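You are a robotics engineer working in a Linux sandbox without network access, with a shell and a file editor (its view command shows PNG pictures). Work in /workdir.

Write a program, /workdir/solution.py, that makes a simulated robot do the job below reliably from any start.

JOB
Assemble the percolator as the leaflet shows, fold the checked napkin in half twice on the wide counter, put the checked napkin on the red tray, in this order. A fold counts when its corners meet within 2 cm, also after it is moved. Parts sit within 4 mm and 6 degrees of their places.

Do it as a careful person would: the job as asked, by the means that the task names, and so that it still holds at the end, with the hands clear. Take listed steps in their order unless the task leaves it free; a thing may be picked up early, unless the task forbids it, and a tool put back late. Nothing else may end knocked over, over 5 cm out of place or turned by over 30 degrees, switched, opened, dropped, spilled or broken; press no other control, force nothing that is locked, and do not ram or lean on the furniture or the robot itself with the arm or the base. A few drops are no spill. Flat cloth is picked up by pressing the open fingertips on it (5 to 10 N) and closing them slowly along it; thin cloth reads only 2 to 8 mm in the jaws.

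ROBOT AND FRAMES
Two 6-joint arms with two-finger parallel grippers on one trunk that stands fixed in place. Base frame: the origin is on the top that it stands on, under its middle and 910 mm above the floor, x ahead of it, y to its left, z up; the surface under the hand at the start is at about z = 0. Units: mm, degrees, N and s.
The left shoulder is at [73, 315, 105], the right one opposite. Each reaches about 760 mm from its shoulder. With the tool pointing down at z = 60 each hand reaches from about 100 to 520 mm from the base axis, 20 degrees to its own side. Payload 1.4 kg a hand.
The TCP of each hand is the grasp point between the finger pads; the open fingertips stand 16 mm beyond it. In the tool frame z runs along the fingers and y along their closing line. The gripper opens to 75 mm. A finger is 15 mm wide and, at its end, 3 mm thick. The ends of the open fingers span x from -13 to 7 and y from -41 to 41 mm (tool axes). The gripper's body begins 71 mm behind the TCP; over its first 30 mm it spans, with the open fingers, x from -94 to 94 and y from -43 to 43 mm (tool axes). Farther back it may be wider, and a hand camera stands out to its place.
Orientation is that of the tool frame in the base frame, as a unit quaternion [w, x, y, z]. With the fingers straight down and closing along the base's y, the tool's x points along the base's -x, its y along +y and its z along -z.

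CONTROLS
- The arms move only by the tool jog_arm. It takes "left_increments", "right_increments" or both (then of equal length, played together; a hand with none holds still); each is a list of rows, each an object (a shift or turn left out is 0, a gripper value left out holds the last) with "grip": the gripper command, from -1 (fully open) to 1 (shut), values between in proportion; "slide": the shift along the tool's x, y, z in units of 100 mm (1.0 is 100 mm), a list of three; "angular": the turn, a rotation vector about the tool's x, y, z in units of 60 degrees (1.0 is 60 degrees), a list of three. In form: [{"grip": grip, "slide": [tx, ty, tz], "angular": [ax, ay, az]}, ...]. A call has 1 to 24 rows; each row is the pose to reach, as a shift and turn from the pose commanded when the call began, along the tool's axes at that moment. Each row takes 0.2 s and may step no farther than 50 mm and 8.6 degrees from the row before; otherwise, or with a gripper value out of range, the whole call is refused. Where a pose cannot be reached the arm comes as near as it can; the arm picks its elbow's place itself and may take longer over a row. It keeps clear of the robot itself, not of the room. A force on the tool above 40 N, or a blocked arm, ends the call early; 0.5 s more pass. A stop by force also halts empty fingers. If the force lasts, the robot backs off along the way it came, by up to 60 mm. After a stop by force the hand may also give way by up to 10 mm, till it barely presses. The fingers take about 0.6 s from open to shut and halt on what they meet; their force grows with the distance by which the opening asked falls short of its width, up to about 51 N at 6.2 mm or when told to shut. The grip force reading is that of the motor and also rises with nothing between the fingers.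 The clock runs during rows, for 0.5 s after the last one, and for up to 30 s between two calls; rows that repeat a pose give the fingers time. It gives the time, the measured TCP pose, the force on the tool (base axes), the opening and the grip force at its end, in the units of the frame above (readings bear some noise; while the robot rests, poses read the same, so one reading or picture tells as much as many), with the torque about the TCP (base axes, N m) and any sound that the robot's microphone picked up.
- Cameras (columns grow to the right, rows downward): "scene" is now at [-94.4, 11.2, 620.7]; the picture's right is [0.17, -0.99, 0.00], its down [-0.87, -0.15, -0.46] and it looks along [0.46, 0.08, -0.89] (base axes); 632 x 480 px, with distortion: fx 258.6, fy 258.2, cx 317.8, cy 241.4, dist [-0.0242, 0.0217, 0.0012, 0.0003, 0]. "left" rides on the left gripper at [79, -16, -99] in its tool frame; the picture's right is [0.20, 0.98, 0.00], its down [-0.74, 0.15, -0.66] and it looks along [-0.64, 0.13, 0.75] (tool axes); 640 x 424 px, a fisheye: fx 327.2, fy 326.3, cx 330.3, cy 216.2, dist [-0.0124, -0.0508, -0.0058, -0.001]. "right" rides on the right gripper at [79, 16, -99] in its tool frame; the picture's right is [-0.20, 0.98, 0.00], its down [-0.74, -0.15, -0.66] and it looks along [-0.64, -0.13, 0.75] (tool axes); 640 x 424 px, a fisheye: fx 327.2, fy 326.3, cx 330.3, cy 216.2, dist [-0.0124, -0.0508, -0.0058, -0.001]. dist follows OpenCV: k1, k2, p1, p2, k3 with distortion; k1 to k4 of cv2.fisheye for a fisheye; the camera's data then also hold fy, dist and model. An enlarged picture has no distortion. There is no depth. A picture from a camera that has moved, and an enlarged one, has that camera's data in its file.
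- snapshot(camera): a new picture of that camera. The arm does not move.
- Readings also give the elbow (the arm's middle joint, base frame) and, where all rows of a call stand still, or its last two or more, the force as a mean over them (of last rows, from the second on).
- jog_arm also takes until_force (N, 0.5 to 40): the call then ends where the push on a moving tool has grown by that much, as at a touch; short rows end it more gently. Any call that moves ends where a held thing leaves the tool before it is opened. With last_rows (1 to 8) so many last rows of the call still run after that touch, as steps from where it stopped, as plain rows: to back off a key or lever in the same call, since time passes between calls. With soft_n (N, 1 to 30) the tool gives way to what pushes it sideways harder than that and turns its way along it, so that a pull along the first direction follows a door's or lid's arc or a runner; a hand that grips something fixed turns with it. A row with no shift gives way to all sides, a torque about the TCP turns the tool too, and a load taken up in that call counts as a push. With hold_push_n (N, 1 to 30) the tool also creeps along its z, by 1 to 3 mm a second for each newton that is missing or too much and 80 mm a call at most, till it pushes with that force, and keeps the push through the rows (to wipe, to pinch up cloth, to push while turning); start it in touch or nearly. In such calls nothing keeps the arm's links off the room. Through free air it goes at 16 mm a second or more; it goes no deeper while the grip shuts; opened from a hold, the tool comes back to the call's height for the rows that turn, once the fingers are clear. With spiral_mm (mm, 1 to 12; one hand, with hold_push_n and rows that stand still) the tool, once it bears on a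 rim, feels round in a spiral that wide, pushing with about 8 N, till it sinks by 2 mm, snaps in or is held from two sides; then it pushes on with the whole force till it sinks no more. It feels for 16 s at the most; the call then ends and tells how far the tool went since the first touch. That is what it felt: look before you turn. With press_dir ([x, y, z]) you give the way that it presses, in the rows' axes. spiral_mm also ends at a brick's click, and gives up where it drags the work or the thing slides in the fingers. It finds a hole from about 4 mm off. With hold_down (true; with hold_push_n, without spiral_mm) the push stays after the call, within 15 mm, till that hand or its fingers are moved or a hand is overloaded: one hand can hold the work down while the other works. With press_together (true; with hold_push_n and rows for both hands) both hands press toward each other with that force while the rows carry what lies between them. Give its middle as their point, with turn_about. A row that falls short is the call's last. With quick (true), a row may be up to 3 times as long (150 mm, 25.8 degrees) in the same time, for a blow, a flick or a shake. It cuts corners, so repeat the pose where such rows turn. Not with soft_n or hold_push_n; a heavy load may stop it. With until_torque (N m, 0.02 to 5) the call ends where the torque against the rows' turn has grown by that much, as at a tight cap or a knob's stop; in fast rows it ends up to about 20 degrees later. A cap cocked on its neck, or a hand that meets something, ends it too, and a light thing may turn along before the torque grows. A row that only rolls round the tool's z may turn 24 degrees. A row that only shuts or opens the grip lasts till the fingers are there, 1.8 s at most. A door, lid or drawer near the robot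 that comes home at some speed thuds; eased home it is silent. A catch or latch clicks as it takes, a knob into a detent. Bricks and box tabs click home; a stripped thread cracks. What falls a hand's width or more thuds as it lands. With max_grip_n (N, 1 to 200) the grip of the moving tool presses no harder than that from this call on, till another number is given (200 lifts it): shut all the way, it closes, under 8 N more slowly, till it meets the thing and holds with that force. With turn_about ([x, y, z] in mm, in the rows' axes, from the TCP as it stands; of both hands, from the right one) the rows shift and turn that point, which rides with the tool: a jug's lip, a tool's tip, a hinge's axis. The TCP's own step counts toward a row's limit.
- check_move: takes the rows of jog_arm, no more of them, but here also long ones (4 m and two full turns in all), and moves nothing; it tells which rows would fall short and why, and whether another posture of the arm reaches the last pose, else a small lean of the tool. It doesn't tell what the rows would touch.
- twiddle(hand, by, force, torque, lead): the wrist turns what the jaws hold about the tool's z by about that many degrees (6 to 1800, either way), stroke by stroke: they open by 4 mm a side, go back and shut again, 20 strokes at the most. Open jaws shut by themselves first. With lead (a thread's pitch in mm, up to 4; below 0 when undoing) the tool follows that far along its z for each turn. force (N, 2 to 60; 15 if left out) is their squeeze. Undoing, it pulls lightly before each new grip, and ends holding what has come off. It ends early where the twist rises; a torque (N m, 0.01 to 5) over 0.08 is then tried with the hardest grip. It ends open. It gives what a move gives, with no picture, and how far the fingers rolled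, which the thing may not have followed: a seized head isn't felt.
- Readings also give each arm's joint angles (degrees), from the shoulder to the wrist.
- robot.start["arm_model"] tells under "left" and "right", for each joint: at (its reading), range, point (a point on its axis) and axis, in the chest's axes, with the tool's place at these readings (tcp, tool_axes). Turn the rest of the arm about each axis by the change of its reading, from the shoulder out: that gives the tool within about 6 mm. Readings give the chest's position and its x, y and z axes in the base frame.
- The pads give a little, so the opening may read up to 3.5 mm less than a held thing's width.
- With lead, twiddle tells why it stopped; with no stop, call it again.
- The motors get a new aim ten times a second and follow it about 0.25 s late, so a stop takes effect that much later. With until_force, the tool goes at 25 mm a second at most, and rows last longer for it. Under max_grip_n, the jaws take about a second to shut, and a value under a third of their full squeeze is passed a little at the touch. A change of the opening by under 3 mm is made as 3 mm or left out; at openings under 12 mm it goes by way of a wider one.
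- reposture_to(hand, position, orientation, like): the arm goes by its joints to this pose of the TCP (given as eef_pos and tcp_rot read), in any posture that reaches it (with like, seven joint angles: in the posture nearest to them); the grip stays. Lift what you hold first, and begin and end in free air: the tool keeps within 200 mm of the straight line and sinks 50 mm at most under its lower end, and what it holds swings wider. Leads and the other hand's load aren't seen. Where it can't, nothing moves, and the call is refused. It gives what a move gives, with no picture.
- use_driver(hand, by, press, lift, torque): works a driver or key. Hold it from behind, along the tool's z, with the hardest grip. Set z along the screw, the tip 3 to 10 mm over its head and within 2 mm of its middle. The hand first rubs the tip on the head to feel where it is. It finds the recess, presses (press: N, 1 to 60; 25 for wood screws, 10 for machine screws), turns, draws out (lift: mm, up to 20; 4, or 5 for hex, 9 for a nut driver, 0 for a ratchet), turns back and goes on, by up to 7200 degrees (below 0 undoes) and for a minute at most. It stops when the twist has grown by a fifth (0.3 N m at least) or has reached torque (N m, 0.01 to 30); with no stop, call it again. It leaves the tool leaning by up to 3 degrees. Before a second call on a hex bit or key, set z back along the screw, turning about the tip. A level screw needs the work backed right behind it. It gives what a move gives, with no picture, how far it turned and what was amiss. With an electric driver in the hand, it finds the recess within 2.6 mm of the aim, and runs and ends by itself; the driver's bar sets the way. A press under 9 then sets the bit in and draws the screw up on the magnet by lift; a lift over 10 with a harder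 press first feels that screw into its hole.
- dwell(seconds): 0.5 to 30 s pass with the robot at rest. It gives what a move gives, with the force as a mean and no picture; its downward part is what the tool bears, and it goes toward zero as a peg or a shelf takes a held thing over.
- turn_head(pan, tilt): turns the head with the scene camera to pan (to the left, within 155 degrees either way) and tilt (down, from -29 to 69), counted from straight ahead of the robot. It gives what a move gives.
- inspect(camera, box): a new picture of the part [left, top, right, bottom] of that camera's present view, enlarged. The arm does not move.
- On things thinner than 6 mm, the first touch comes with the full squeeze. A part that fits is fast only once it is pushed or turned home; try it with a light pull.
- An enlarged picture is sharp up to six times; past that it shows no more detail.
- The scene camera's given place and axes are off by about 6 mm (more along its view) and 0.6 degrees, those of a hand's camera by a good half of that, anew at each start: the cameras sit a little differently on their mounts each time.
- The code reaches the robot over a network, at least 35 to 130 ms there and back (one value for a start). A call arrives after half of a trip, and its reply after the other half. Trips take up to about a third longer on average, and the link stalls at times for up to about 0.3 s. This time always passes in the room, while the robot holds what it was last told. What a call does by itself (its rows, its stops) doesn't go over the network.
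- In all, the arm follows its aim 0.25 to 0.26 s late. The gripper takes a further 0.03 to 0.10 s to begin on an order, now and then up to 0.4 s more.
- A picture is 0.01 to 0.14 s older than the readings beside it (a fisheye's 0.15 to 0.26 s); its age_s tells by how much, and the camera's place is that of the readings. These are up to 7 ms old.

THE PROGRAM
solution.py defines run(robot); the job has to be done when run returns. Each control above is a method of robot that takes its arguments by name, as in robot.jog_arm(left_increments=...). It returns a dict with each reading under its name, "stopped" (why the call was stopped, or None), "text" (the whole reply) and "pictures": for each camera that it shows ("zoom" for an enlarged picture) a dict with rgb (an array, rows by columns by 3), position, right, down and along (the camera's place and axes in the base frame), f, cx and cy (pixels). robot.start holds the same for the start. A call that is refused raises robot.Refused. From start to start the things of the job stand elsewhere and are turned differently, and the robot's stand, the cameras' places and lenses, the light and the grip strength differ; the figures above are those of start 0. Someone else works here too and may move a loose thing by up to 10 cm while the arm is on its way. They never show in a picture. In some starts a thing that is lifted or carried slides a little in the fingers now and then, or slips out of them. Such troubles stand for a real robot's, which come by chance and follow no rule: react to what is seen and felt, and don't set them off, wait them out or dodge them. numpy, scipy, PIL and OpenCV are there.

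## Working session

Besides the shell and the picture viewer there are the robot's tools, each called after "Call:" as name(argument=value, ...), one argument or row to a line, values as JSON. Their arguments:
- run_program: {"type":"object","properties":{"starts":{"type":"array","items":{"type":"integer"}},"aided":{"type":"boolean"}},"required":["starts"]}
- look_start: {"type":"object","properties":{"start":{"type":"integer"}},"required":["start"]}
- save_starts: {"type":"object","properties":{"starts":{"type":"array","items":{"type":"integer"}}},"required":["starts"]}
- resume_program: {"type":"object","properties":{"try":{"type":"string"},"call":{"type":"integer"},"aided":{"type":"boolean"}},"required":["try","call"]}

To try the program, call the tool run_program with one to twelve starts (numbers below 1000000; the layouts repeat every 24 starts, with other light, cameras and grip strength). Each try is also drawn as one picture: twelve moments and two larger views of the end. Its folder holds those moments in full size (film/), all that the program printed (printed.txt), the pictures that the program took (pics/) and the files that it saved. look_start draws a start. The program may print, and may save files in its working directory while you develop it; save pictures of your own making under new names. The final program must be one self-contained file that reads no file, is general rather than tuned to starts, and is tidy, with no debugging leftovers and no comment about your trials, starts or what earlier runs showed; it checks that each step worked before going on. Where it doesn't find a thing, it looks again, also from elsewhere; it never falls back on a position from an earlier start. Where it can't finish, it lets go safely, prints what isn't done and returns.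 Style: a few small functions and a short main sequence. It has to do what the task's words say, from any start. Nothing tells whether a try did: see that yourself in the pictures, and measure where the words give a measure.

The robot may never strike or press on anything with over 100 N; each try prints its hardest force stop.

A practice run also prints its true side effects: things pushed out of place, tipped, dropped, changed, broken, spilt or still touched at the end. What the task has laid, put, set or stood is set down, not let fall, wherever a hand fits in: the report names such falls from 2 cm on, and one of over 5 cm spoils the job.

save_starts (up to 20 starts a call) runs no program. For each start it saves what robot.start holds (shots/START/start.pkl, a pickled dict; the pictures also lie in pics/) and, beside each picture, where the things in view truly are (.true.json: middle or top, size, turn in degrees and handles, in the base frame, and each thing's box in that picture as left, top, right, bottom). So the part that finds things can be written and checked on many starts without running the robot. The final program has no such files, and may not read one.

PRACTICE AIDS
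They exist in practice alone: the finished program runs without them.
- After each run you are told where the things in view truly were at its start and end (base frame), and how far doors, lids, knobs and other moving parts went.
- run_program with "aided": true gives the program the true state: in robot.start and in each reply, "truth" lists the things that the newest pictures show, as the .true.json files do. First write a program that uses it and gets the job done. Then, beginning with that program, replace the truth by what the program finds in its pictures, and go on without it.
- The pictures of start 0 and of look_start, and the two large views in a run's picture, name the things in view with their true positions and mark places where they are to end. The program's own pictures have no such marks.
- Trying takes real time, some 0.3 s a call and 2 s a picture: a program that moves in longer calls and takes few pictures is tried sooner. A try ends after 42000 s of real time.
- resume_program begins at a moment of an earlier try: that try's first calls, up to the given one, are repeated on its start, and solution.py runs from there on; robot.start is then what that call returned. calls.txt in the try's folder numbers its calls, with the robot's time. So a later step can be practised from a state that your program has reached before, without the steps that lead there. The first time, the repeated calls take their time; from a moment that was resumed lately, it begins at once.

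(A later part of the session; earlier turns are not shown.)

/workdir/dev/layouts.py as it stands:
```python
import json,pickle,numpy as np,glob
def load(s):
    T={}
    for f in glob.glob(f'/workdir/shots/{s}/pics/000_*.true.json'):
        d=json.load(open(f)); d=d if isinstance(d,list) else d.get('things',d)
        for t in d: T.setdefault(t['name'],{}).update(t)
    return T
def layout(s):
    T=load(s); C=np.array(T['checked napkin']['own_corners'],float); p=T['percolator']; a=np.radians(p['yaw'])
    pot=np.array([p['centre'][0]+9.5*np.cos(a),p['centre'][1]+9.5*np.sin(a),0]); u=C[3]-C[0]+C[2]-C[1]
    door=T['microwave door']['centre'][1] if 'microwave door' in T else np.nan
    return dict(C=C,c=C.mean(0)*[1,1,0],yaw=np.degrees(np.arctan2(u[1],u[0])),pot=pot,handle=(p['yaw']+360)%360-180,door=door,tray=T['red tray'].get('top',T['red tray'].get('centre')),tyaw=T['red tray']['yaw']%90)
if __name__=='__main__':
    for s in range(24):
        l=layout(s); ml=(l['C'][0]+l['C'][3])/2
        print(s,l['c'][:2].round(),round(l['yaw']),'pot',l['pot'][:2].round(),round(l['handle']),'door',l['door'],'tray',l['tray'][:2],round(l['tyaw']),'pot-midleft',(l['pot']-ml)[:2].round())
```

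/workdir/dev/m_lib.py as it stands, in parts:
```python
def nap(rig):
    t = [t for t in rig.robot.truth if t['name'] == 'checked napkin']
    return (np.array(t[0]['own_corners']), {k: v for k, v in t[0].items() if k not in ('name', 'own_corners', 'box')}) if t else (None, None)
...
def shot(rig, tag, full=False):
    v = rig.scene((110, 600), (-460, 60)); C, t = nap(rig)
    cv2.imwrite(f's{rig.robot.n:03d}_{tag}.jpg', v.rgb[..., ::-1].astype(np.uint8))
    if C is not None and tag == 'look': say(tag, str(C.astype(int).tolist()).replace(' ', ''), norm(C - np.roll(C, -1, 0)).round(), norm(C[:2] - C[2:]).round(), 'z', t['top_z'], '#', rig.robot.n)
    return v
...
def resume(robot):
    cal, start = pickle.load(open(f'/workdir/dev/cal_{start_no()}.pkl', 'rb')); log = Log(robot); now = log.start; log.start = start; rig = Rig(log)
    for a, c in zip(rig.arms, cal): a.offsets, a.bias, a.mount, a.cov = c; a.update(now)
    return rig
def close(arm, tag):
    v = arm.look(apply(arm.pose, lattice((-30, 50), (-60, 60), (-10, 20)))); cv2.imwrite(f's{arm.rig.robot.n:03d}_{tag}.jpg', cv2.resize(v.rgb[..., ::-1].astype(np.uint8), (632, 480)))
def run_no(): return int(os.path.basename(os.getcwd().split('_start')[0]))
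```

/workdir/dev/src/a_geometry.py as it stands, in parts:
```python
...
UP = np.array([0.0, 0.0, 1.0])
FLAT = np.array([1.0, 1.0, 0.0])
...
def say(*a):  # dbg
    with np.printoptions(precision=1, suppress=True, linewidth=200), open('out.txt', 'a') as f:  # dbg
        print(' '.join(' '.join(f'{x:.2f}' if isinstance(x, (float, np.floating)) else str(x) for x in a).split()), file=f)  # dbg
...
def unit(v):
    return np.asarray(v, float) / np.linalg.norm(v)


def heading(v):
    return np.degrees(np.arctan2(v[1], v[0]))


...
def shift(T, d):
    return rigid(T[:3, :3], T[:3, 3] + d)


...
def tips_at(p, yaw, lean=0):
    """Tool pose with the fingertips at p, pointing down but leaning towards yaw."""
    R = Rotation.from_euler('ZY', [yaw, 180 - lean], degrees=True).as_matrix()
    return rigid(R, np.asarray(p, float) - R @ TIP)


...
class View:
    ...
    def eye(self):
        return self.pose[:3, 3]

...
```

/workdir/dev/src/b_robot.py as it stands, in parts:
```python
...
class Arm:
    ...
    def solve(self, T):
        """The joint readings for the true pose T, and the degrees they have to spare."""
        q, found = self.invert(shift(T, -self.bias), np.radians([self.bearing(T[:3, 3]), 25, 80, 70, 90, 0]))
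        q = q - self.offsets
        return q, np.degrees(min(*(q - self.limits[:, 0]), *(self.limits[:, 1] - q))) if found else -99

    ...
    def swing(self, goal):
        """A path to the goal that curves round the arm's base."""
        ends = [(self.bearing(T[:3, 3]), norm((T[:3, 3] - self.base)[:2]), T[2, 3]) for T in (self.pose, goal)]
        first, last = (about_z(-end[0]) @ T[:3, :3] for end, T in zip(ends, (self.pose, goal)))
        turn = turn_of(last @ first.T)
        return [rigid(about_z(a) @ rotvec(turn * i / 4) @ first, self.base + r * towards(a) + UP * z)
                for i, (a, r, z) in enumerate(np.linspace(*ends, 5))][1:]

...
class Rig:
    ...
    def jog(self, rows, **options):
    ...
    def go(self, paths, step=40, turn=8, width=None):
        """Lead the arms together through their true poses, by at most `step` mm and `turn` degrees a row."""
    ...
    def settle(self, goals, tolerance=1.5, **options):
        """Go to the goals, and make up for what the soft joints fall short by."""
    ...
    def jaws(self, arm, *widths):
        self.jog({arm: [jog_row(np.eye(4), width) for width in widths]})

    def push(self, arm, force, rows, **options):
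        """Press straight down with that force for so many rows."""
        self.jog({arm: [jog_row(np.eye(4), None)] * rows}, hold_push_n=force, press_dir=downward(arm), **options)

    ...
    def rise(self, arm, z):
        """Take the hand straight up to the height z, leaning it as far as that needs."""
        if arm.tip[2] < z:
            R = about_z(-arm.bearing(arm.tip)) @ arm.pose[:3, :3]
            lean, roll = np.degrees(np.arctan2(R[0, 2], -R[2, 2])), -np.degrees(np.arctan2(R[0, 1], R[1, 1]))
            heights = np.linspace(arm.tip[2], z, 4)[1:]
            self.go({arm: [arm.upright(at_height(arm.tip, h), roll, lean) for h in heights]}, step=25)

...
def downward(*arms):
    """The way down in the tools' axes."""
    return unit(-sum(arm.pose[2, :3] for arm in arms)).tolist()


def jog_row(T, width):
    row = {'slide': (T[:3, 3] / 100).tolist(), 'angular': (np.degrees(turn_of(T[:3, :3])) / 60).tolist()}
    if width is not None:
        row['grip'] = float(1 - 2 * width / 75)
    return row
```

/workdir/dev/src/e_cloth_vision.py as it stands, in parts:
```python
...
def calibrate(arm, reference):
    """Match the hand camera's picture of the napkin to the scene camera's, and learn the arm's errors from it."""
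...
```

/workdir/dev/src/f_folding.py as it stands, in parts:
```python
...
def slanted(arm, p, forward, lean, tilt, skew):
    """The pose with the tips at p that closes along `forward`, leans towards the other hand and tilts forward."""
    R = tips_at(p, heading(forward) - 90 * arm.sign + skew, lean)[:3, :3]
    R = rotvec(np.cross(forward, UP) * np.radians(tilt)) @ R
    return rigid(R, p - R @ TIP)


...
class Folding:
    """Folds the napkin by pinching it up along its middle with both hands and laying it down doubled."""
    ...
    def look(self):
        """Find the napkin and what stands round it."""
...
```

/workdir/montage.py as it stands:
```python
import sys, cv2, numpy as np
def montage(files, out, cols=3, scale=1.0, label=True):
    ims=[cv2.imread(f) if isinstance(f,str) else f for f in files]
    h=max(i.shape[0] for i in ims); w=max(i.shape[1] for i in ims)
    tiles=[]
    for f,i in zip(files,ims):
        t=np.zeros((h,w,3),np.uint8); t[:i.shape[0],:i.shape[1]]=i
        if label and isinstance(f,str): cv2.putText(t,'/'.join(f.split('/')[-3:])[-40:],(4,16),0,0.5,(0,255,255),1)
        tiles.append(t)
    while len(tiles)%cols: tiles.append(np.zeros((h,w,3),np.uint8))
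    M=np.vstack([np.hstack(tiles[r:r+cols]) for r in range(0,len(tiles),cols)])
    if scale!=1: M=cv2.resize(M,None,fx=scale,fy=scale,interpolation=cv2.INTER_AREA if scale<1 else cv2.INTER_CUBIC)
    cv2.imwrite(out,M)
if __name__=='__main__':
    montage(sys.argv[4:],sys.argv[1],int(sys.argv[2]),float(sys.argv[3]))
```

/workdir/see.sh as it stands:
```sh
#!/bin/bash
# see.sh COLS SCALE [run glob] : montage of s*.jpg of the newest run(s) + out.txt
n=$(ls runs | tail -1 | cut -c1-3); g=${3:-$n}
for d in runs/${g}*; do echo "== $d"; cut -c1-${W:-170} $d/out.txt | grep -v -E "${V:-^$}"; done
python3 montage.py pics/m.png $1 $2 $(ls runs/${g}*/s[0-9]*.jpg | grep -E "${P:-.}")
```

```bash
cd /workdir; cat dev/src/c_parts.py dev/src/d_assembly.py
```

```text
# ---------------------------------------------------------------- finding the parts

# rings: circular edges as (radius, height, weight, only the near half shows); body: height of the wide part;
# grip: height at which it is held; entry, seat: height of its foot where it first meets the pot or stem, and at the end
Part = namedtuple('Part', 'name rings radius height body grip opening entry seat', defaults=[0] * 7)
POT = Part('pot', ((42, 114.4, .7, 0), (42, 113.2, .7, 1), (39.85, 115, 1, 0), (38.8, 115, .6, 0)), 42, 115)
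STEM_TIP = Part('tip', ((2.9, 108, 1, 0),))
STEM = Part('pump stem', ((36.5, 2.5, 1, 0), (37, 1.9, .7, 0)), 37, 104, 3, 82, 60, 115, 4)
SPRING = Part('spring', ((7.2, 15.7, 1, 0), (6.3, 15.7, 1, 0), (7.2, .3, 1, 1)), 7.5, 16, 16, 3, 45, 108, 61)
STRAINER = Part('strainer', ((28.5, 35.3, .8, 0), (25.5, 35.8, 1, 0), (28.3, .7, .6, 1), (7.7, 33.8, .3, 0),
                             (4.5, 33.8, .3, 0)), 29, 36, 36, 25, 26, 108, 64)
DISC = Part('spreader disc', ((29.3, 2, 1, 0), (30, 1.4, .7, 0), (8.4, 12, .2, 0), (5.2, 12, .2, 0)),
            30, 12, 3, 5, 45, 108, 100)
LID = Part('lid', ((43, 7.8, 1, 0), (43, 6, .7, 1), (7, 39, .3, 0)), 43, 39, 8, 22, 55, 115, 109)
PARTS = (STEM, SPRING, STRAINER, DISC, LID)
TRAY_HALF, TRAY_FLOOR = 130, 4
FOUND = 0.4  # the least score of a part that is really there


def envelope(part, p, margin, top=None):
    """Points round a part that stands at p."""
    heights = [part.height] if part is POT else [0, min(part.height, 40) if top is None else top]
    return np.vstack([circle(p + UP * z, part.radius + margin) for z in heights])


def edge_maps(view, p, step):
    """Per pixel: the edge's doubled direction with saturated and with graded strength, and whether it is seen."""
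    s = max(0.8, 0.45 * step * view.f[0] / norm(p - view.eye))
    gy, gx = np.gradient(cv2.GaussianBlur(np.sqrt(view.rgb), (0, 0), s) * np.float32(s), axis=(0, 1))
    a, b, m = np.sum(gx * gx - gy * gy, -1), np.sum(2 * gx * gy, -1), np.sum(gx * gx + gy * gy, -1) + 0.08
    seen = cv2.dilate(view.hidden, np.ones((3, 3)), iterations=int(2 * s)) == 0
    return [(np.dstack([a / n, b / n, 1 + 0 * m]) * seen[..., None]).astype(np.float32) for n in (m, m ** 0.75)]


def ring_scores(view, maps, part, T, moves, n):
    """How well the part's rings lie on edges, for each move (shift, turn about its first ring) from the pose T."""
    out = circle([0, 0, 0], 1, n) @ T[:3, :3].T
    near = out @ unit((view.eye - T[:3, 3]) * FLAT) > 0.35
    rings = np.vstack([np.c_[r * out + (z - part.rings[0][1]) * T[:3, 2], np.cross(T[:3, 2], out), [w] * n][near | (not half)]
                       for r, z, w, half in part.rings])
    scores, weights = [], rings[:, 6]
    for batch in np.array_split(moves[:, None], len(moves) // 2000 + 1):
        points = apply(T, UP * part.rings[0][1]) + rings[:, :3] + batch[..., :3] + np.cross(batch[..., 3:], rings[:, :3])
        uv = view.pixels(points)
        dx, dy = np.moveaxis(view.pixels(points + rings[:, 3:6] / 2) - uv, -1, 0)
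        a, b, seen = np.moveaxis(np.nan_to_num(sample(maps, uv)), -1, 0)
        along = (a * (dy * dy - dx * dx) - 2 * b * dx * dy) / (dx * dx + dy * dy + 1e-12)
        scores.append(along @ weights / (seen @ weights + 0.12 * weights.sum()))
    return np.concatenate(scores)


def spring_scores(view, p, span, step):
    """Places round p, and how much each looks like a small, finely striped cylinder."""
    res = step / 3
    grid = plane(p - span - 25, p + span + 25, p[2] + 8, res)
    image = cv2.GaussianBlur(np.sqrt(view.top_down(grid)), (0, 0), 0.7)
    busy = np.sum(np.nan_to_num(np.gradient(image, axis=(0, 1))) ** 2, axis=(0, -1))
    ray, n = p + UP * 8 - view.eye, int(26 / res)
    slant, xy = ray[:2] / ray[2] * 7, np.dstack(np.mgrid[-n:n + 1, -n:n + 1]) * res
    distance = norm(xy - np.clip(xy @ slant / (slant @ slant), -1, 1)[..., None] * slant)
    inside, around = distance < 7.7, (distance >= 7.7) & (distance < 13)
    scores = 1.6 * cv2.filter2D(np.sqrt(busy / (busy + 0.5)), -1, inside / inside.sum() - around / around.sum())
    within = np.abs(grid - p)[..., :2].max(-1) <= span
    return grid[within] - UP * 8, scores[within]


def search(view, part, T, span, step, depth=0):
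    """Places round the pose T, with the part's score at each."""
    if part is SPRING and step > 1:
        return spring_scores(view, T[:3, 3], span, step)
    steps = np.arange(-(span // step), span // step + 1) * step
    moves = lattice(steps, steps, np.arange(-(depth // 2), depth // 2 + 1) * 2, [0], [0], [0])
    maps = edge_maps(view, apply(T, UP * part.rings[0][1]), step)[0]
    return T[:3, 3] + moves[:, :3], ring_scores(view, maps, part, T, moves, 32)


def refine(view, part, T, depth=0, tilt=0):
    """The pose near T at which the part fits best, and its score; depth and tilt say how far these may be off."""
    pivot = apply(T, UP * part.rings[0][1])
    ray = np.r_[(pivot - view.eye) / abs(pivot - view.eye)[2], 0, 0, 0]
    free = np.array([*np.eye(6)[:2], 1.5 * ray, *0.02 * np.eye(6)[3:5]])[:5 if tilt else 3 if depth else 2]
    steps, spread = lattice(*[(0, -1, 1)] * len(free)) @ free, np.array([1e3, 1e3, depth or 1, tilt or 1, tilt or 1, 1])
    move = np.zeros(6)
    for step in (1, 0.5, 0.25):
        saturated, graded = edge_maps(view, pivot, step)
        for size in [step] * 5 + [step / 2] * 2:
            moves = move + steps * size
            scores = ring_scores(view, graded, part, T, moves, 72)
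            move = moves[np.argmax(scores * (1 - 0.02 * np.sum((moves / spread) ** 2, 1)))]
    R = rotvec(move[3:])
    return (rigid(R @ T[:3, :3], pivot + move[:3] + R @ (T[:3, 3] - pivot)),
            ring_scores(view, saturated, part, T, move[None], 72)[0])


def best_fit(view, part, T, span, step, depth=0, tilt=0):
    """The part's best pose within `span` to the sides and `depth` in height of the pose T, and its score."""
    places, scores = search(view, part, T, span, step, depth)
    T, score = rigid(T[:3, :3], places[scores.argmax()]), scores.max()
    return (T, score) if part is SPRING and step > 1 else refine(view, part, T, min(depth, 4), tilt)


def locate(view, part, p, span, step, depth=0):
    """The place of a part that stands near p, or None if it isn't there."""
    T, score = best_fit(view, part, rigid(p=p), span, step, depth)
    dump(view, part, T, score)  # dbg
    return T[:3, 3] if score > FOUND else None


COUNT = [0]  # dbg
def dump(view, part, T, score):  # dbg
    COUNT[0] += 1; im = view.rgb[..., ::-1].astype(np.uint8).copy(); im[view.hidden > 0] = im[view.hidden > 0] // 2 + np.uint8([60, 0, 60])  # dbg
    for r, z, *_ in part.rings or [(7.5, 0), (7.5, 16)]:  # dbg
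        for u in view.pixels(apply(T, circle(UP * z, r, 40))): cv2.circle(im, tuple(np.clip(u, -999, 9999).round().astype(int).tolist()), 1, (0, 255, 255), -1)  # dbg
    cv2.putText(im, f'{COUNT[0]} {score:.2f}', (5, 25), 0, 0.8, (255, 255, 255), 2); cv2.imwrite(f'f{COUNT[0]:03d}_{part.name[:4]}.jpg', im); SCORE[0] = score  # dbg
SCORE = [0]  # dbg
def find_pot(rig):
    """The pot's place, and the scene camera's picture of it: a round rim over a blue body."""
    view = rig.scene((170, 600), (-100, 330), (0, 115))
    places, scores = search(view, POT, rigid(p=(385, 115, 0)), 200, 2.5)
    red, green, blue = np.moveaxis(sample(blur(view.rgb, 3), view.pixels(places[:, None] + UP[None] * [[20], [50], [80]])), -1, 0)
    scores += 0.3 * np.mean((blue > 1.1 * red) & (blue > green), 1)
    pot = locate(view, POT, places[scores.argmax()], 5, 1.5)
    if pot is None:
        raise Trouble('the pot is not in sight')
    return pot, view


def find_tray(view):
    """The pose of the red tray's middle."""
    grid = plane((50, 0), (700, 680), 8, 4)
    red, green, _ = np.moveaxis(view.top_down(grid) + 4, -1, 0)
    redness, best = np.nan_to_num(np.clip(3 * (red - green) / (red + green), -1, 1)), []
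    for yaw in range(0, 90, 3):
        reach = np.abs(plane((-212, -212), (213, 213), 0, 4) @ about_z(yaw)).max(-1) - TRAY_HALF
        inside, outside = (reach < 0) & (reach > -30), (reach > 0) & (reach < 20)
        scores = cv2.filter2D(redness, -1, inside / inside.sum() - outside / outside.sum(), borderType=cv2.BORDER_CONSTANT)
        best.append((scores.max(), yaw, scores.argmax()))
    score, yaw, index = max(best)
    if score < 0.7:
        raise Trouble('the red tray is not in sight')
    return rigid(about_z(yaw), at_height(grid.reshape(-1, 3)[index], TRAY_FLOOR))


def off_tray(tray, points):
    """How far the points lie outside the tray; below 0 inside it."""
    return np.abs(apply(inv(tray), points)[..., :2]).max(-1) - TRAY_HALF


def survey(view, tray, parts, ruled_out):
    """Where the parts stand: the clearest one is settled first, and hides its place from the others."""
    maps, found, taken = {part: search(view, part, tray, 230, 2.5) for part in parts}, {}, []
    for part, (places, scores) in maps.items():
        scores -= 0.15 * (off_tray(tray, places) > -12) + 0.4 * (part is SPRING)
        for place in ruled_out:
            scores[norm(places - place) < 10] = -1
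    while maps:
        part = max(maps, key=lambda k: maps[k][1].max())
        places, scores = maps.pop(part)
        place = found[part] = places[scores.argmax()]
        if off_tray(tray, place) > 0:
            place[2] = 0
        top = place + (place - view.eye) * FLAT * part.body / view.eye[2]
        for other, (places, scores) in maps.items():
            scores[np.minimum(norm(places - place), norm(places - top)) < part.radius + min(other.radius / 2, 12)] = -1
    return found


# ---------------------------------------------------------------- the percolator

CARRY = 127  # height of a carried part's foot
TRIALS = [(0, 0), (-2, 0), (2, 0), (-4, 0), (4, 0), (0, 2), (0, -2), (-6, 0), (6, 0)]  # offsets for feeling the way in


class Assembly:
    """Puts the parts into the pot with the left hand, steered by its camera."""

    def __init__(self, rig):
        self.rig, self.arm, self.todo = rig, rig.left, list(PARTS)
        self.pot, self.stem_offset, self.hold, self.missed = None, np.zeros(3), None, []

    def sight(self, view, part, p, span):
        """The place of a standing part; the size at which it shows corrects the hand's height."""
        if part is SPRING and span < 5:
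            place = locate(view, part, p, 12, 0.4)
        else:
            place = locate(view, part, p, span, 1.5, 10 if span > 20 else 3)
        say(' sight', part.name, None if place is None else place - p, SCORE[0])  # dbg
        if place is None:
            return None
        before = self.arm.pose
        if part is not SPRING:
            self.arm.learn_height(place, p[2], 1)
        change = self.arm.pose @ inv(before)
        view.pose = change @ view.pose
        return at_height(apply(change, place), p[2])

    def grasp_poses(self, part, p, yaw, lean):
        """Hovering, just above the part, gripping it, and lifted."""
        back = towards(yaw) * (25 if part is STEM else 10)
        points = p + UP * (part.height + 30) - back, p + UP * (part.height + 5), p + UP * max(part.grip, 5)
        return [tips_at(point, yaw, lean) for point in (*points, at_height(p, CARRY + part.grip))]

    def choose_grasp(self, part, p):
        """The yaw and lean that leave the hand most room, and with which it also reaches over the pot."""
        arm, over, options = self.arm, at_height(self.pot, CARRY + part.grip + 8), []
        least = next((a for a in range(18, 45) if arm.solve(tips_at(over, arm.bearing(over), a))[1] > 4), 45)
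        for lean in (least, least + 6, least + 12):
            for roll in range(-120, 121, 15):
                poses = self.grasp_poses(part, p, arm.bearing(p) + roll, lean)
                room = min(arm.clearance(T, [(self.pot, 48, 118)])[0] for T in poses)
                options.append((min(room, 12) - 0.03 * abs(roll) - (lean - least), arm.bearing(p) + roll, lean))
            if max(options)[0] > 0:
                break
        say(part.name, 'grasp', np.array(max(options)), arm.bearing(p))  # dbg
        if max(options)[0] < -25:
            raise Trouble(f'there is no room to grip the {part.name}')
        return max(options)[1:]

    def pick(self, part):
        rig, arm = self.rig, self.arm
        rig.park()
        if self.pot is None:
            self.pot = find_pot(rig)[0]
        view = rig.scene((110, 620), (90, 640), (0, 20))
        ruled_out = [p for p in self.missed if sum(norm(p - q) < 8 for q in self.missed) > 1]
        p = survey(view, find_tray(view), self.todo, ruled_out)[part]
        say(part.name, p, truth(rig, part.name))  # dbg
        self.missed.append(p)
        yaw, lean = self.choose_grasp(part, p)
        rig.go({arm: arm.swing(shift(self.grasp_poses(part, p, yaw, lean)[0], UP * 40))}, width=part.opening)
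        for stage, span in enumerate((30, 6, 4)):
            rig.go({arm: self.grasp_poses(part, p, yaw, lean)[stage]}, step=25)
            if stage == 2 and part is SPRING:
                rig.touch(arm, p[2])
            p = self.sight(arm.look(envelope(part, p, span + 4)), part, p, span)
            if p is None:
                raise Trouble(f'the {part.name} is not where it was seen')
        _, _, grasp, lifted = self.grasp_poses(part, p, yaw, lean)
        if norm((arm.tip - p)[:2]) > 1.5:
            rig.settle({arm: grasp}, 1.2)
        hold = inv(arm.pose) @ rigid(about_z(yaw), p)
        hold[1, 3] = 0
        rig.jaws(arm, 0, 0)
        say(' tip err', arm.tip - p - UP * part.grip, 'width', arm.width)  # dbg
        if not 3 < arm.width < 28:
            raise Trouble(f'the {part.name} was not gripped')
        self.hold, self.missed = hold, []
        rig.go({arm: line(arm.pose, lifted, 40)}, step=25)

    @property
    def foot(self):
        return (self.arm.pose @ self.hold)[:3, 3]

    def held_at(self, p):
        """The hand's pose that stands the held part upright at p."""
        return rigid(about_z(self.arm.bearing(self.pot)), p) @ inv(self.hold)

    def watch(self, part, span, trust):
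        """Take a picture of the held part over the pot and update the places of both."""
        arm = self.arm
        view = arm.look(np.vstack([envelope(POT, self.pot, span + 3), envelope(part, self.foot, 6)]))
        if part is not SPRING:
            before, tilt = arm.pose @ self.hold, 0.03 if part in (STEM, STRAINER) else 0
            (near, score), (slid, slid_score) = refine(view, part, before, 4, tilt), best_fit(view, part, before, 12, 1.5, 10, tilt)
            say('  held', gap(before, near) * [1, 1, 1, 57, 57, 57], score, slid_score); dump(view, part, near, score)  # dbg
            if slid_score > max(score + 0.15, FOUND):
                say('  SLID', gap(before, slid) * [1, 1, 1, 57, 57, 57]); dump(view, part, slid, slid_score)  # dbg
                self.hold = inv(arm.pose) @ slid
            elif score > FOUND:
                self.hold = inv(arm.pose) @ nudge(before, gap(before, near) * trust)
        view.hide(apply(arm.pose @ self.hold, envelope(part, np.zeros(3), 1.5, part.body)))
        pot = self.sight(view, POT, self.pot, span)
        if pot is None:
            self.pot = None
            raise Trouble('the pot is not where it was seen')
        self.pot = pot

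    def align(self, part, offset):
        """Bring the held part just over its way in."""
        low = part.entry + (14 if part is LID else 4)
        for look, z in enumerate((low + 7, low, low, low)):
            self.rig.go({self.arm: self.held_at(at_height(self.pot + offset, z))}, step=25)
            self.watch(part, 5, 1 / (look + 2))
            say('  err', self.foot - self.pot - offset, 'true', truth(self.rig, part.name, 'percolator'))  # dbg
            if z == low and norm((self.foot - self.pot - offset)[:2]) < 0.8:
                break

    def threaded(self):
        """Whether the stem's tip stands out of the held spring."""
        self.rig.go({self.arm: self.held_at(at_height(self.foot, 84))}, step=10)
        view = self.arm.look(envelope(STEM_TIP, at_height(self.foot, 92), 22, 20))
        tip = locate(view, STEM_TIP, self.foot * FLAT, 15, 0.5)
        say('  threaded', None if tip is None else tip - self.foot, SCORE[0])  # dbg
        return tip is not None and norm((tip - self.foot)[:2]) < 7

    def insert(self, part):
        rig, arm = self.rig, self.arm
        if self.pot is None:
            rig.park()
            self.pot = find_pot(rig)[0]
        rig.go({arm: arm.swing(self.held_at(at_height(self.pot, CARRY + 8)))}, step=25)
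        self.watch(part, 30, 1)
        for trial in TRIALS:
            offset = self.stem_offset * (part is not LID) + about_z(arm.bearing(self.pot)) @ np.r_[trial, 0]
            self.align(part, offset)
            rig.clicked = False
            rig.push(arm, 3, 8 if part is LID else 5)
            say('  entry', trial, self.foot - self.pot)  # dbg
            if self.seat(part, offset):
                return
            rig.go({arm: line(arm.pose, self.held_at(at_height(self.foot, part.entry + 10)), 10)}, step=10)
        raise Trouble(f'the {part.name} does not go in')

    def seat(self, part, offset):
        """Take the held part from its way in down to its seat; False if it is stuck or beside its way."""
        rig, arm = self.rig, self.arm
        if part is LID:
            for force in (12, 20, 28, 30):
                if not rig.clicked:
                    rig.push(arm, force, 4)
                    say('  lid', force, self.foot - self.pot, rig.clicked)  # dbg
            return rig.clicked
        if self.foot[2] > part.entry - 4.5 or (part is SPRING and not self.threaded()):
            return False
        if part is not DISC:
            goal = self.held_at(at_height(self.pot + offset, part.seat + 1))
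            rig.go({arm: line(arm.pose, goal, 10)}, step=10)
        if part is not SPRING:
            rig.push(arm, 3, 6)
        say('  seat', self.foot - self.pot)  # dbg
        return self.foot[2] < part.seat + (12 if part is SPRING else 5)

    def release(self, part):
        rig, arm = self.rig, self.arm
        rig.jaws(arm, *[arm.width + 11] * 2)
        self.hold = None
        rig.go({arm: line(arm.pose, shift(arm.pose, UP * ((170 if part is LID else 140) - arm.tip[2])), 20)}, step=25)
        rig.jaws(arm, 70)

    def is_seated(self, part):
        """Look whether the part sits in its place, and where the stem's tip stands."""
        view = self.arm.look(envelope(POT, self.pot, 14))
        say('  after', truth(self.rig, part.name, 'percolator'))  # dbg
        if part is not LID:
            pot = self.sight(view, POT, self.pot, 8)
            self.pot = self.pot if pot is None else pot
        if part in (STEM, SPRING, STRAINER):
            tip = locate(view, STEM_TIP, self.pot, 4, 0.5)
            say('  tip', None if tip is None else tip - self.pot, SCORE[0], truth(self.rig, 'pump stem', 'percolator'))  # dbg
            if tip is not None:
                self.stem_offset = tip - self.pot
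            if part is not STRAINER:
                return tip is not None
        seen = locate(view, part, at_height(self.pot, part.seat), 8 if part is LID else 4, 1, 3)
        say('  seen', None if seen is None else seen - self.pot, SCORE[0])  # dbg
        return seen is not None

    def fit(self, part):
        """Pick the part up, unless it is held already, and put it in its place."""
        rig, arm = self.rig, self.arm
        if arm.width < 3 or self.hold is None:
            self.hold = None
            rig.jaws(arm, part.opening)
            rig.rise(arm, 150)
            self.pick(part)
        else:
            rig.rise(arm, CARRY + part.grip + 8)
        self.insert(part)
        self.release(part)

    def run(self):
        for part in PARTS:
            attempt(self.fit, part, tries=6)
            if not (self.is_seated(part) or self.is_seated(part)):
                raise Trouble(f'the {part.name} is not in its place')
            self.todo.remove(part)


def truth(rig, name, base=None):  # dbg
    def one(n):  # dbg
        t = [t for t in rig.robot.truth if (t['name'] == n if n == 'percolator' else t['name'].endswith(n)) and 'centre' in t]  # dbg
        if not t: return np.full(4, np.nan)  # dbg
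        t = t[0]; c = at_height(t['centre'], t['foot_top_z'][0])  # dbg
        return np.r_[c + 9.5 * towards(t['yaw']) * (n == 'percolator'), t['tilt']]  # dbg
    return (one(name) - (one(base) if base else 0)) if rig.robot.truth else ''  # dbg
TRUTH = [[]]  # dbg
class Log:  # dbg
    def __init__(s, robot): s.r, s.start, s.Refused, s.truth, s.n, s.t = robot, robot.start, robot.Refused, robot.start.get('truth', []), 0, 0  # dbg
    def __getattr__(s, n):  # dbg
        def g(**kw):  # dbg
            r = getattr(s.r, n)(**kw); s.n += 1; s.t = r.get('t', s.t)  # dbg
            if r.get('pictures'): s.truth = TRUTH[0] = r.get('truth', [])  # dbg
            return r  # dbg
        return g  # dbg
```

```bash
cd /workdir
grep -h look runs/032_start4/out.txt | tail -2; cat runs/035_start4/out.txt | head -8; grep -h look runs/030_start4/out.txt runs/030_start19/out.txt | cut -c1-150; cat dev/build.py; cat dev/off.py | head -30
cat > dev/m_c2.py <<'E'
def run(robot):
    rig = resume(robot); F = Folding(rig); R = rig.right; mode = (run_no() - 38) % 2
    try:
        F.look()
        for k in range(3):
            C = F.C * FLAT; c = C.mean(0); u = unit(c - F.corners[1]); d = F.rim - c
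            tipmost = c + u * ((C - c) @ u).max()
            if mode == 0:
                g = c - u * 27; W = 75; H = 205
                P = lambda p, t=0: tips_at(p, heading(u), t)
            else:
                W = 58; g = tipmost + u * (6 - W / 2); H = 205
                P = lambda p, t=0: slanted(R, p, u, 0, t, 0)
            Q = lambda p, t=0: next(T for a in range(0, 90, 3) for T in [P(p, t + a)] if R.solve(T)[1] > 2)
            t0 = 0 if mode == 0 else -5
            rig.go({R: R.swing(Q(g + UP * 200))}, width=W); rig.go({R: Q(g + UP * 100)}); calibrate(R, F.seen); rig.go({R: Q(g + UP * 40, t0)}); rig.settle({R: Q(g + UP * 14, t0)}, 1.2)
            rig.push(R, 7, 6); say('pressed', R.tip - g); close(R, 'a')
            rig.jog({R: [jog_row(np.eye(4), w) for w in (W, *range(W - 4, 12, -4), 0, 0, 0)]}, hold_push_n=7, press_dir=downward(R))
            say('width', R.width, R.tip - g, (nap(rig)[0] - R.tip) @ u); close(R, 'b'); say('  tips', (nap(rig)[0] - R.tip) @ u, nap(rig)[0][:, 2])
            rig.go({R: [Q(g + UP * 40), Q(g - u * 40 + UP * 110, 25), Q(g - u * 90 + UP * 190, 50), Q(g - u * 110 + UP * (H + 45), 60)]}, step=15); shot(rig, 'up')
            o = np.array([420, -150, 0.])
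            rig.go({R: [Q(o - u * (H + 40) + UP * (H + 30), 60), Q(o - u * (H - 10) + UP * (H - 10), 55), Q(o - u * (H - 55) + UP * (H - 55), 45), Q(o - u * 60 + UP * 65, 20), Q(o + UP * 18)]}, step=15)
            close(R, 'c')
            rig.jaws(R, 20, 30, 40, 50, 60); rig.go({R: shift(R.pose, UP * 60)}, step=15); close(R, 'd'); rig.rise(R, 180); F.look()
    except (Trouble, StopIteration) as e: say('FAILED', e); shot(rig, 'fail')
E
python3 dev/build.py dev/m_lib.py dev/m_c2.py
```

```text
look [[144,-105,1],[480,-136,1],[482,-130,2],[145,-113,2]] [337. 6. 337. 8.] [339. 336.] z 17.00 # 3
look [[419,-110,1],[399,-125,3],[394,-113,3],[414,-123,1]] [25. 13. 22. 14.] [25. 15.] z 29.00 # 31
obst [410.5 142.1 0. ] -20.00 -530 25.00 -543.00
look [[419,-110,1],[399,-125,3],[394,-113,3],[414,-123,1]] [25. 13. 22. 14.] [25. 15.] z 29.00 # 3
width 2.70 [27.7 2.5 10.4]
look [[415,-158,1],[404,-176,3],[396,-164,4],[417,-182,1]] [21. 14. 28. 24.] [20. 14.] z 29.00 # 18
width 2.40 [29.1 6.1 13.2]
look [[453,-164,1],[391,-181,3],[373,-164,1],[399,-169,1]] [64. 25. 26. 54.] [80. 15.] z 37.00 # 34
width 0.00 [26.8 5.9 5.8]
look [[483,-157,1],[421,-151,2],[299,-104,1],[329,-145,1]] [ 62. 131. 51. 154.] [191. 92.] z 53.00 # 49
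look [[186,-38,1],[214,-380,1],[555,-359,1],[527,-17,1]] [343. 342. 343. 342.] [489. 479.] z 3.00 # 5
look [[422,-24,1],[425,-368,1],[432,-369,2],[414,-26,2]] [344. 7. 343. 8.] [345. 342.] z 17.00 # 33
look [[172,-71,1],[497,-166,1],[500,-159,2],[172,-79,2]] [339. 8. 338. 8.] [340. 336.] z 17.00 # 43
look [[144,-105,1],[480,-136,1],[482,-130,2],[145,-113,2]] [337. 6. 337. 8.] [339. 336.] z 17.00 # 53
look [[161,43,1],[171,-301,1],[512,-297,1],[503,46,1]] [344. 341. 343. 342.] [489. 480.] z 3.00 # 5
look [[409,-10,1],[424,-352,1],[417,-358,1],[412,-16,2]] [342. 9. 342. 7.] [348. 336.] z 16.00 # 33
look [[198,-47,1],[503,-195,1],[506,-203,2],[205,-48,2]] [339. 9. 339. 7.] [345. 332.] z 17.00 # 42
look [[165,-79,1],[497,-146,1],[502,-153,2],[173,-78,2]] [339. 9. 337. 8.] [345. 331.] z 17.00 # 51
look [[152,-101,1],[491,-119,1],[497,-124,2],[159,-100,2]] [339. 8. 339. 7.] [346. 333.] z 17.00 # 60
import sys,glob,re
final='--final' in sys.argv; extra=[a for a in sys.argv[1:] if a.endswith('.py')]
files=sorted(glob.glob('/workdir/dev/src/[a-y]_*.py'))+(extra or ['/workdir/dev/src/z_main.py'])
s=''.join(open(f).read() for f in files)
if final: s=''.join(l for l in s.splitlines(True) if not l.rstrip().endswith('# dbg'))
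open('/workdir/solution.py','w').write(s); compile(s,'solution.py','exec'); print(len(s.splitlines()),'lines')
import sys,pickle,types,importlib.util; sys.path.insert(0,'/workdir/dev')
import numpy as np
from layouts import layout
spec=importlib.util.spec_from_file_location('S','/workdir/solution.py'); S=importlib.util.module_from_spec(spec); spec.loader.exec_module(S)
def rig(s): return S.Rig(types.SimpleNamespace(start=pickle.load(open(f'/workdir/shots/{s}/start.pkl','rb'))))
1144 lines
```

Call:
resume_program(
  try="032_start4",
  call=84,
  aided=true,
)

```text
start 4: the program ran to its end; ended at 165 s after 17 calls; force stops 0; side effects: gingham napkin is still touched; picture: runs/038_start4/film.png
truly, at the start (base frame, mm): percolator middle [410.0, 139.0, 58.0], turned -155.0 degrees; pump stem middle [406.0, 322.0, 56.0], turned -88.0 degrees; coil spring middle [348.0, 385.0, 12.0], turned -88.0 degrees; coffee strainer middle [408.0, 449.0, 22.0], turned -88.0 degrees; spreader disc middle [276.0, 445.0, 10.0], turned -88.0 degrees; percolator lid middle [288.0, 321.0, 24.0], turned -88.0 degrees; checked napkin middle [375.0, -202.0, 0.0], its own corners [[186.0, -38.0, 1.0], [214.0, -380.0, 1.0], [555.0, -359.0, 1.0], [527.0, -17.0, 1.0]], 100% lying open; wide counter top [400.0, 20.0, 0.0], turned -90.0 degrees; red tray top [344.0, 381.0, 4.0], turned -88.0 degrees; red tray middle [344.0, 381.0, 6.0], turned -88.0 degrees; microwave door middle [481.0, -543.0, 144.0], turned to 0.0 degrees (shut 0.0, open 100.0); orange t-shirt middle [195.0, 744.0, 2.0], its own corners (two of the hem, then the upper outer ends) [[362.0, 975.0, 2.0], [29.0, 975.0, 2.0], [-57.0, 629.0, 3.0], [447.0, 629.0, 3.0]], the middle of its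 top edge [195.0, 541.0, 2.0], 100% lying open; microwave time dial middle [236.0, -518.0, 149.0], turned to 0.0 degrees (shut 0.0, open 330.0); microwave stop button middle [258.0, -527.0, 47.0], slid to -0.0 (shut 0.0, open 2.0); microwave start button middle [214.0, -527.0, 47.0], slid to -0.0 (shut 0.0, open 2.0); microwave turntable middle [472.0, -713.0, 49.0], turned to 0.0 degrees (shut 0.0, open 90.0)
truly, at the end (base frame, mm): percolator middle [410.0, 139.0, 58.0], turned -155.0 degrees; pump stem middle [406.0, 322.0, 56.0], turned -88.0 degrees; coil spring middle [348.0, 385.0, 12.0], turned -88.0 degrees; coffee strainer middle [408.0, 449.0, 22.0], turned -88.0 degrees; spreader disc middle [276.0, 445.0, 10.0], turned -88.0 degrees; percolator lid middle [288.0, 321.0, 24.0], turned -88.0 degrees; checked napkin middle [342.0, -248.0, 133.0], its own corners [[346.0, -232.0, 281.0], [339.0, -251.0, 262.0], [337.0, -249.0, 275.0], [416.0, -134.0, 1.0]], 14% lying open; wide counter top [400.0, 20.0, 0.0], turned -90.0 degrees; red tray top [344.0, 381.0, 4.0], turned -88.0 degrees; microwave time dial middle [236.0, -518.0, 149.0], turned to 0.0 degrees (shut 0.0, open 330.0); microwave door middle [481.0, -543.0, 144.0], turned to 0.0 degrees (shut 0.0, open 100.0); microwave stop button middle [258.0, -527.0, 47.0], slid to -0.0 (shut 0.0, open 2.0); red tray middle [344.0, 381.0, 6.0], turned -88.0 degrees
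truly, parts that move: microwave door turns from 0 (shut) to 100 (open) degrees: 0 at the start, 0 to 0 on the way, 0 at the end; microwave time dial turns from 0 (shut) to 330 (open) degrees: 0 at the start, 0 to 0 on the way, 0 at the end; microwave stop button slides from 0 (shut) to 2 (open) mm: -0 at the start, -0 to -0 on the way, -0 at the end; microwave start button slides from 0 (shut) to 2 (open) mm: -0 at the start, -0 to -0 on the way, -0 at the end; microwave turntable turns from 0 (shut) to 90 (open) degrees: 0 at the start, 0 to 0 on the way, 0 at the end
```

Call:
resume_program(
  try="032_start4",
  call=84,
  aided=true,
)

```text
start 4: the program ran to its end; ended at 163 s after 17 calls; force stops 0; side effects: none; picture: runs/039_start4/film.png
truly, at the start (base frame, mm): percolator middle [410.0, 139.0, 58.0], turned -155.0 degrees; pump stem middle [406.0, 322.0, 56.0], turned -88.0 degrees; coil spring middle [348.0, 385.0, 12.0], turned -88.0 degrees; coffee strainer middle [408.0, 449.0, 22.0], turned -88.0 degrees; spreader disc middle [276.0, 445.0, 10.0], turned -88.0 degrees; percolator lid middle [288.0, 321.0, 24.0], turned -88.0 degrees; checked napkin middle [375.0, -202.0, 0.0], its own corners [[186.0, -38.0, 1.0], [214.0, -380.0, 1.0], [555.0, -359.0, 1.0], [527.0, -17.0, 1.0]], 100% lying open; wide counter top [400.0, 20.0, 0.0], turned -90.0 degrees; red tray top [344.0, 381.0, 4.0], turned -88.0 degrees; red tray middle [344.0, 381.0, 6.0], turned -88.0 degrees; microwave door middle [481.0, -543.0, 144.0], turned to 0.0 degrees (shut 0.0, open 100.0); orange t-shirt middle [195.0, 744.0, 2.0], its own corners (two of the hem, then the upper outer ends) [[362.0, 975.0, 2.0], [29.0, 975.0, 2.0], [-57.0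, 629.0, 3.0], [447.0, 629.0, 3.0]], the middle of its top edge [195.0, 541.0, 2.0], 100% lying open; microwave time dial middle [236.0, -518.0, 149.0], turned to 0.0 degrees (shut 0.0, open 330.0); microwave stop button middle [258.0, -527.0, 47.0], slid to -0.0 (shut 0.0, open 2.0); microwave start button middle [214.0, -527.0, 47.0], slid to -0.0 (shut 0.0, open 2.0); microwave turntable middle [472.0, -713.0, 49.0], turned to 0.0 degrees (shut 0.0, open 90.0)
truly, at the end (base frame, mm): percolator middle [410.0, 139.0, 58.0], turned -155.0 degrees; pump stem middle [406.0, 322.0, 56.0], turned -88.0 degrees; coil spring middle [348.0, 385.0, 12.0], turned -88.0 degrees; coffee strainer middle [408.0, 449.0, 22.0], turned -88.0 degrees; spreader disc middle [276.0, 445.0, 10.0], turned -88.0 degrees; percolator lid middle [288.0, 321.0, 24.0], turned -88.0 degrees; checked napkin middle [332.0, -208.0, 5.0], its own corners [[409.0, -107.0, 1.0], [390.0, -123.0, 3.0], [384.0, -111.0, 3.0], [404.0, -120.0, 1.0]], 27% lying open; wide counter top [400.0, 20.0, 0.0], turned -90.0 degrees; red tray top [344.0, 381.0, 4.0], turned -88.0 degrees; microwave door middle [481.0, -543.0, 144.0], turned to 0.0 degrees (shut 0.0, open 100.0); microwave stop button middle [258.0, -527.0, 47.0], slid to -0.0 (shut 0.0, open 2.0); microwave start button middle [214.0, -527.0, 47.0], slid to -0.0 (shut 0.0, open 2.0); red tray middle [344.0, 381.0, 6.0], turned -88.0 degrees
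truly, parts that move: microwave door turns from 0 (shut) to 100 (open) degrees: 0 at the start, 0 to 0 on the way, 0 at the end; microwave time dial turns from 0 (shut) to 330 (open) degrees: 0 at the start, 0 to 0 on the way, 0 at the end; microwave stop button slides from 0 (shut) to 2 (open) mm: -0 at the start, -0 to -0 on the way, -0 at the end; microwave start button slides from 0 (shut) to 2 (open) mm: -0 at the start, -0 to -0 on the way, -0 at the end; microwave turntable turns from 0 (shut) to 90 (open) degrees: 0 at the start, 0 to 0 on the way, 0 at the end
```

```bash
cd /workdir; V='obst' P='zzz' ./see.sh 6 0.4 '03[89]' 2>/dev/null; python3 montage.py pics/m.png 6 0.4 $(ls runs/038*/s[0-9]*.jpg | sed -n 2,13p) $(ls runs/039*/s[0-9]*.jpg | sed -n 2,13p)
```

```text
== runs/038_start4
look [[419,-110,1],[399,-125,3],[394,-113,3],[414,-123,1]] [25. 13. 22. 14.] [25. 15.] z 29.00 # 3
cal r [ 4. -2. 1. -0. -0. 0.] 0.76 1.00
pressed [-0.4 -0.8 5. ]
width 3.00 [-6.1 0.5 4.9] [42.3 19.5 27.2 28.5]
tips [39.5 11.7 24.6 20.7] [ 8. 17. 21. 1.]
FAILED
== runs/039_start4
look [[419,-110,1],[399,-125,3],[394,-113,3],[414,-123,1]] [25. 13. 22. 14.] [25. 15.] z 29.00 # 3
cal r [ 1. -5. -2. 0. -1. 0.] 0.40 0.99
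pressed [ 6.4 3. 29.5]
width 0.00 [-2. -2.1 3.7] [32.3 9.6 16.8 17.2]
tips [29.8 6.2 15.2 16. ] [1. 3. 3. 1.]
FAILED
```

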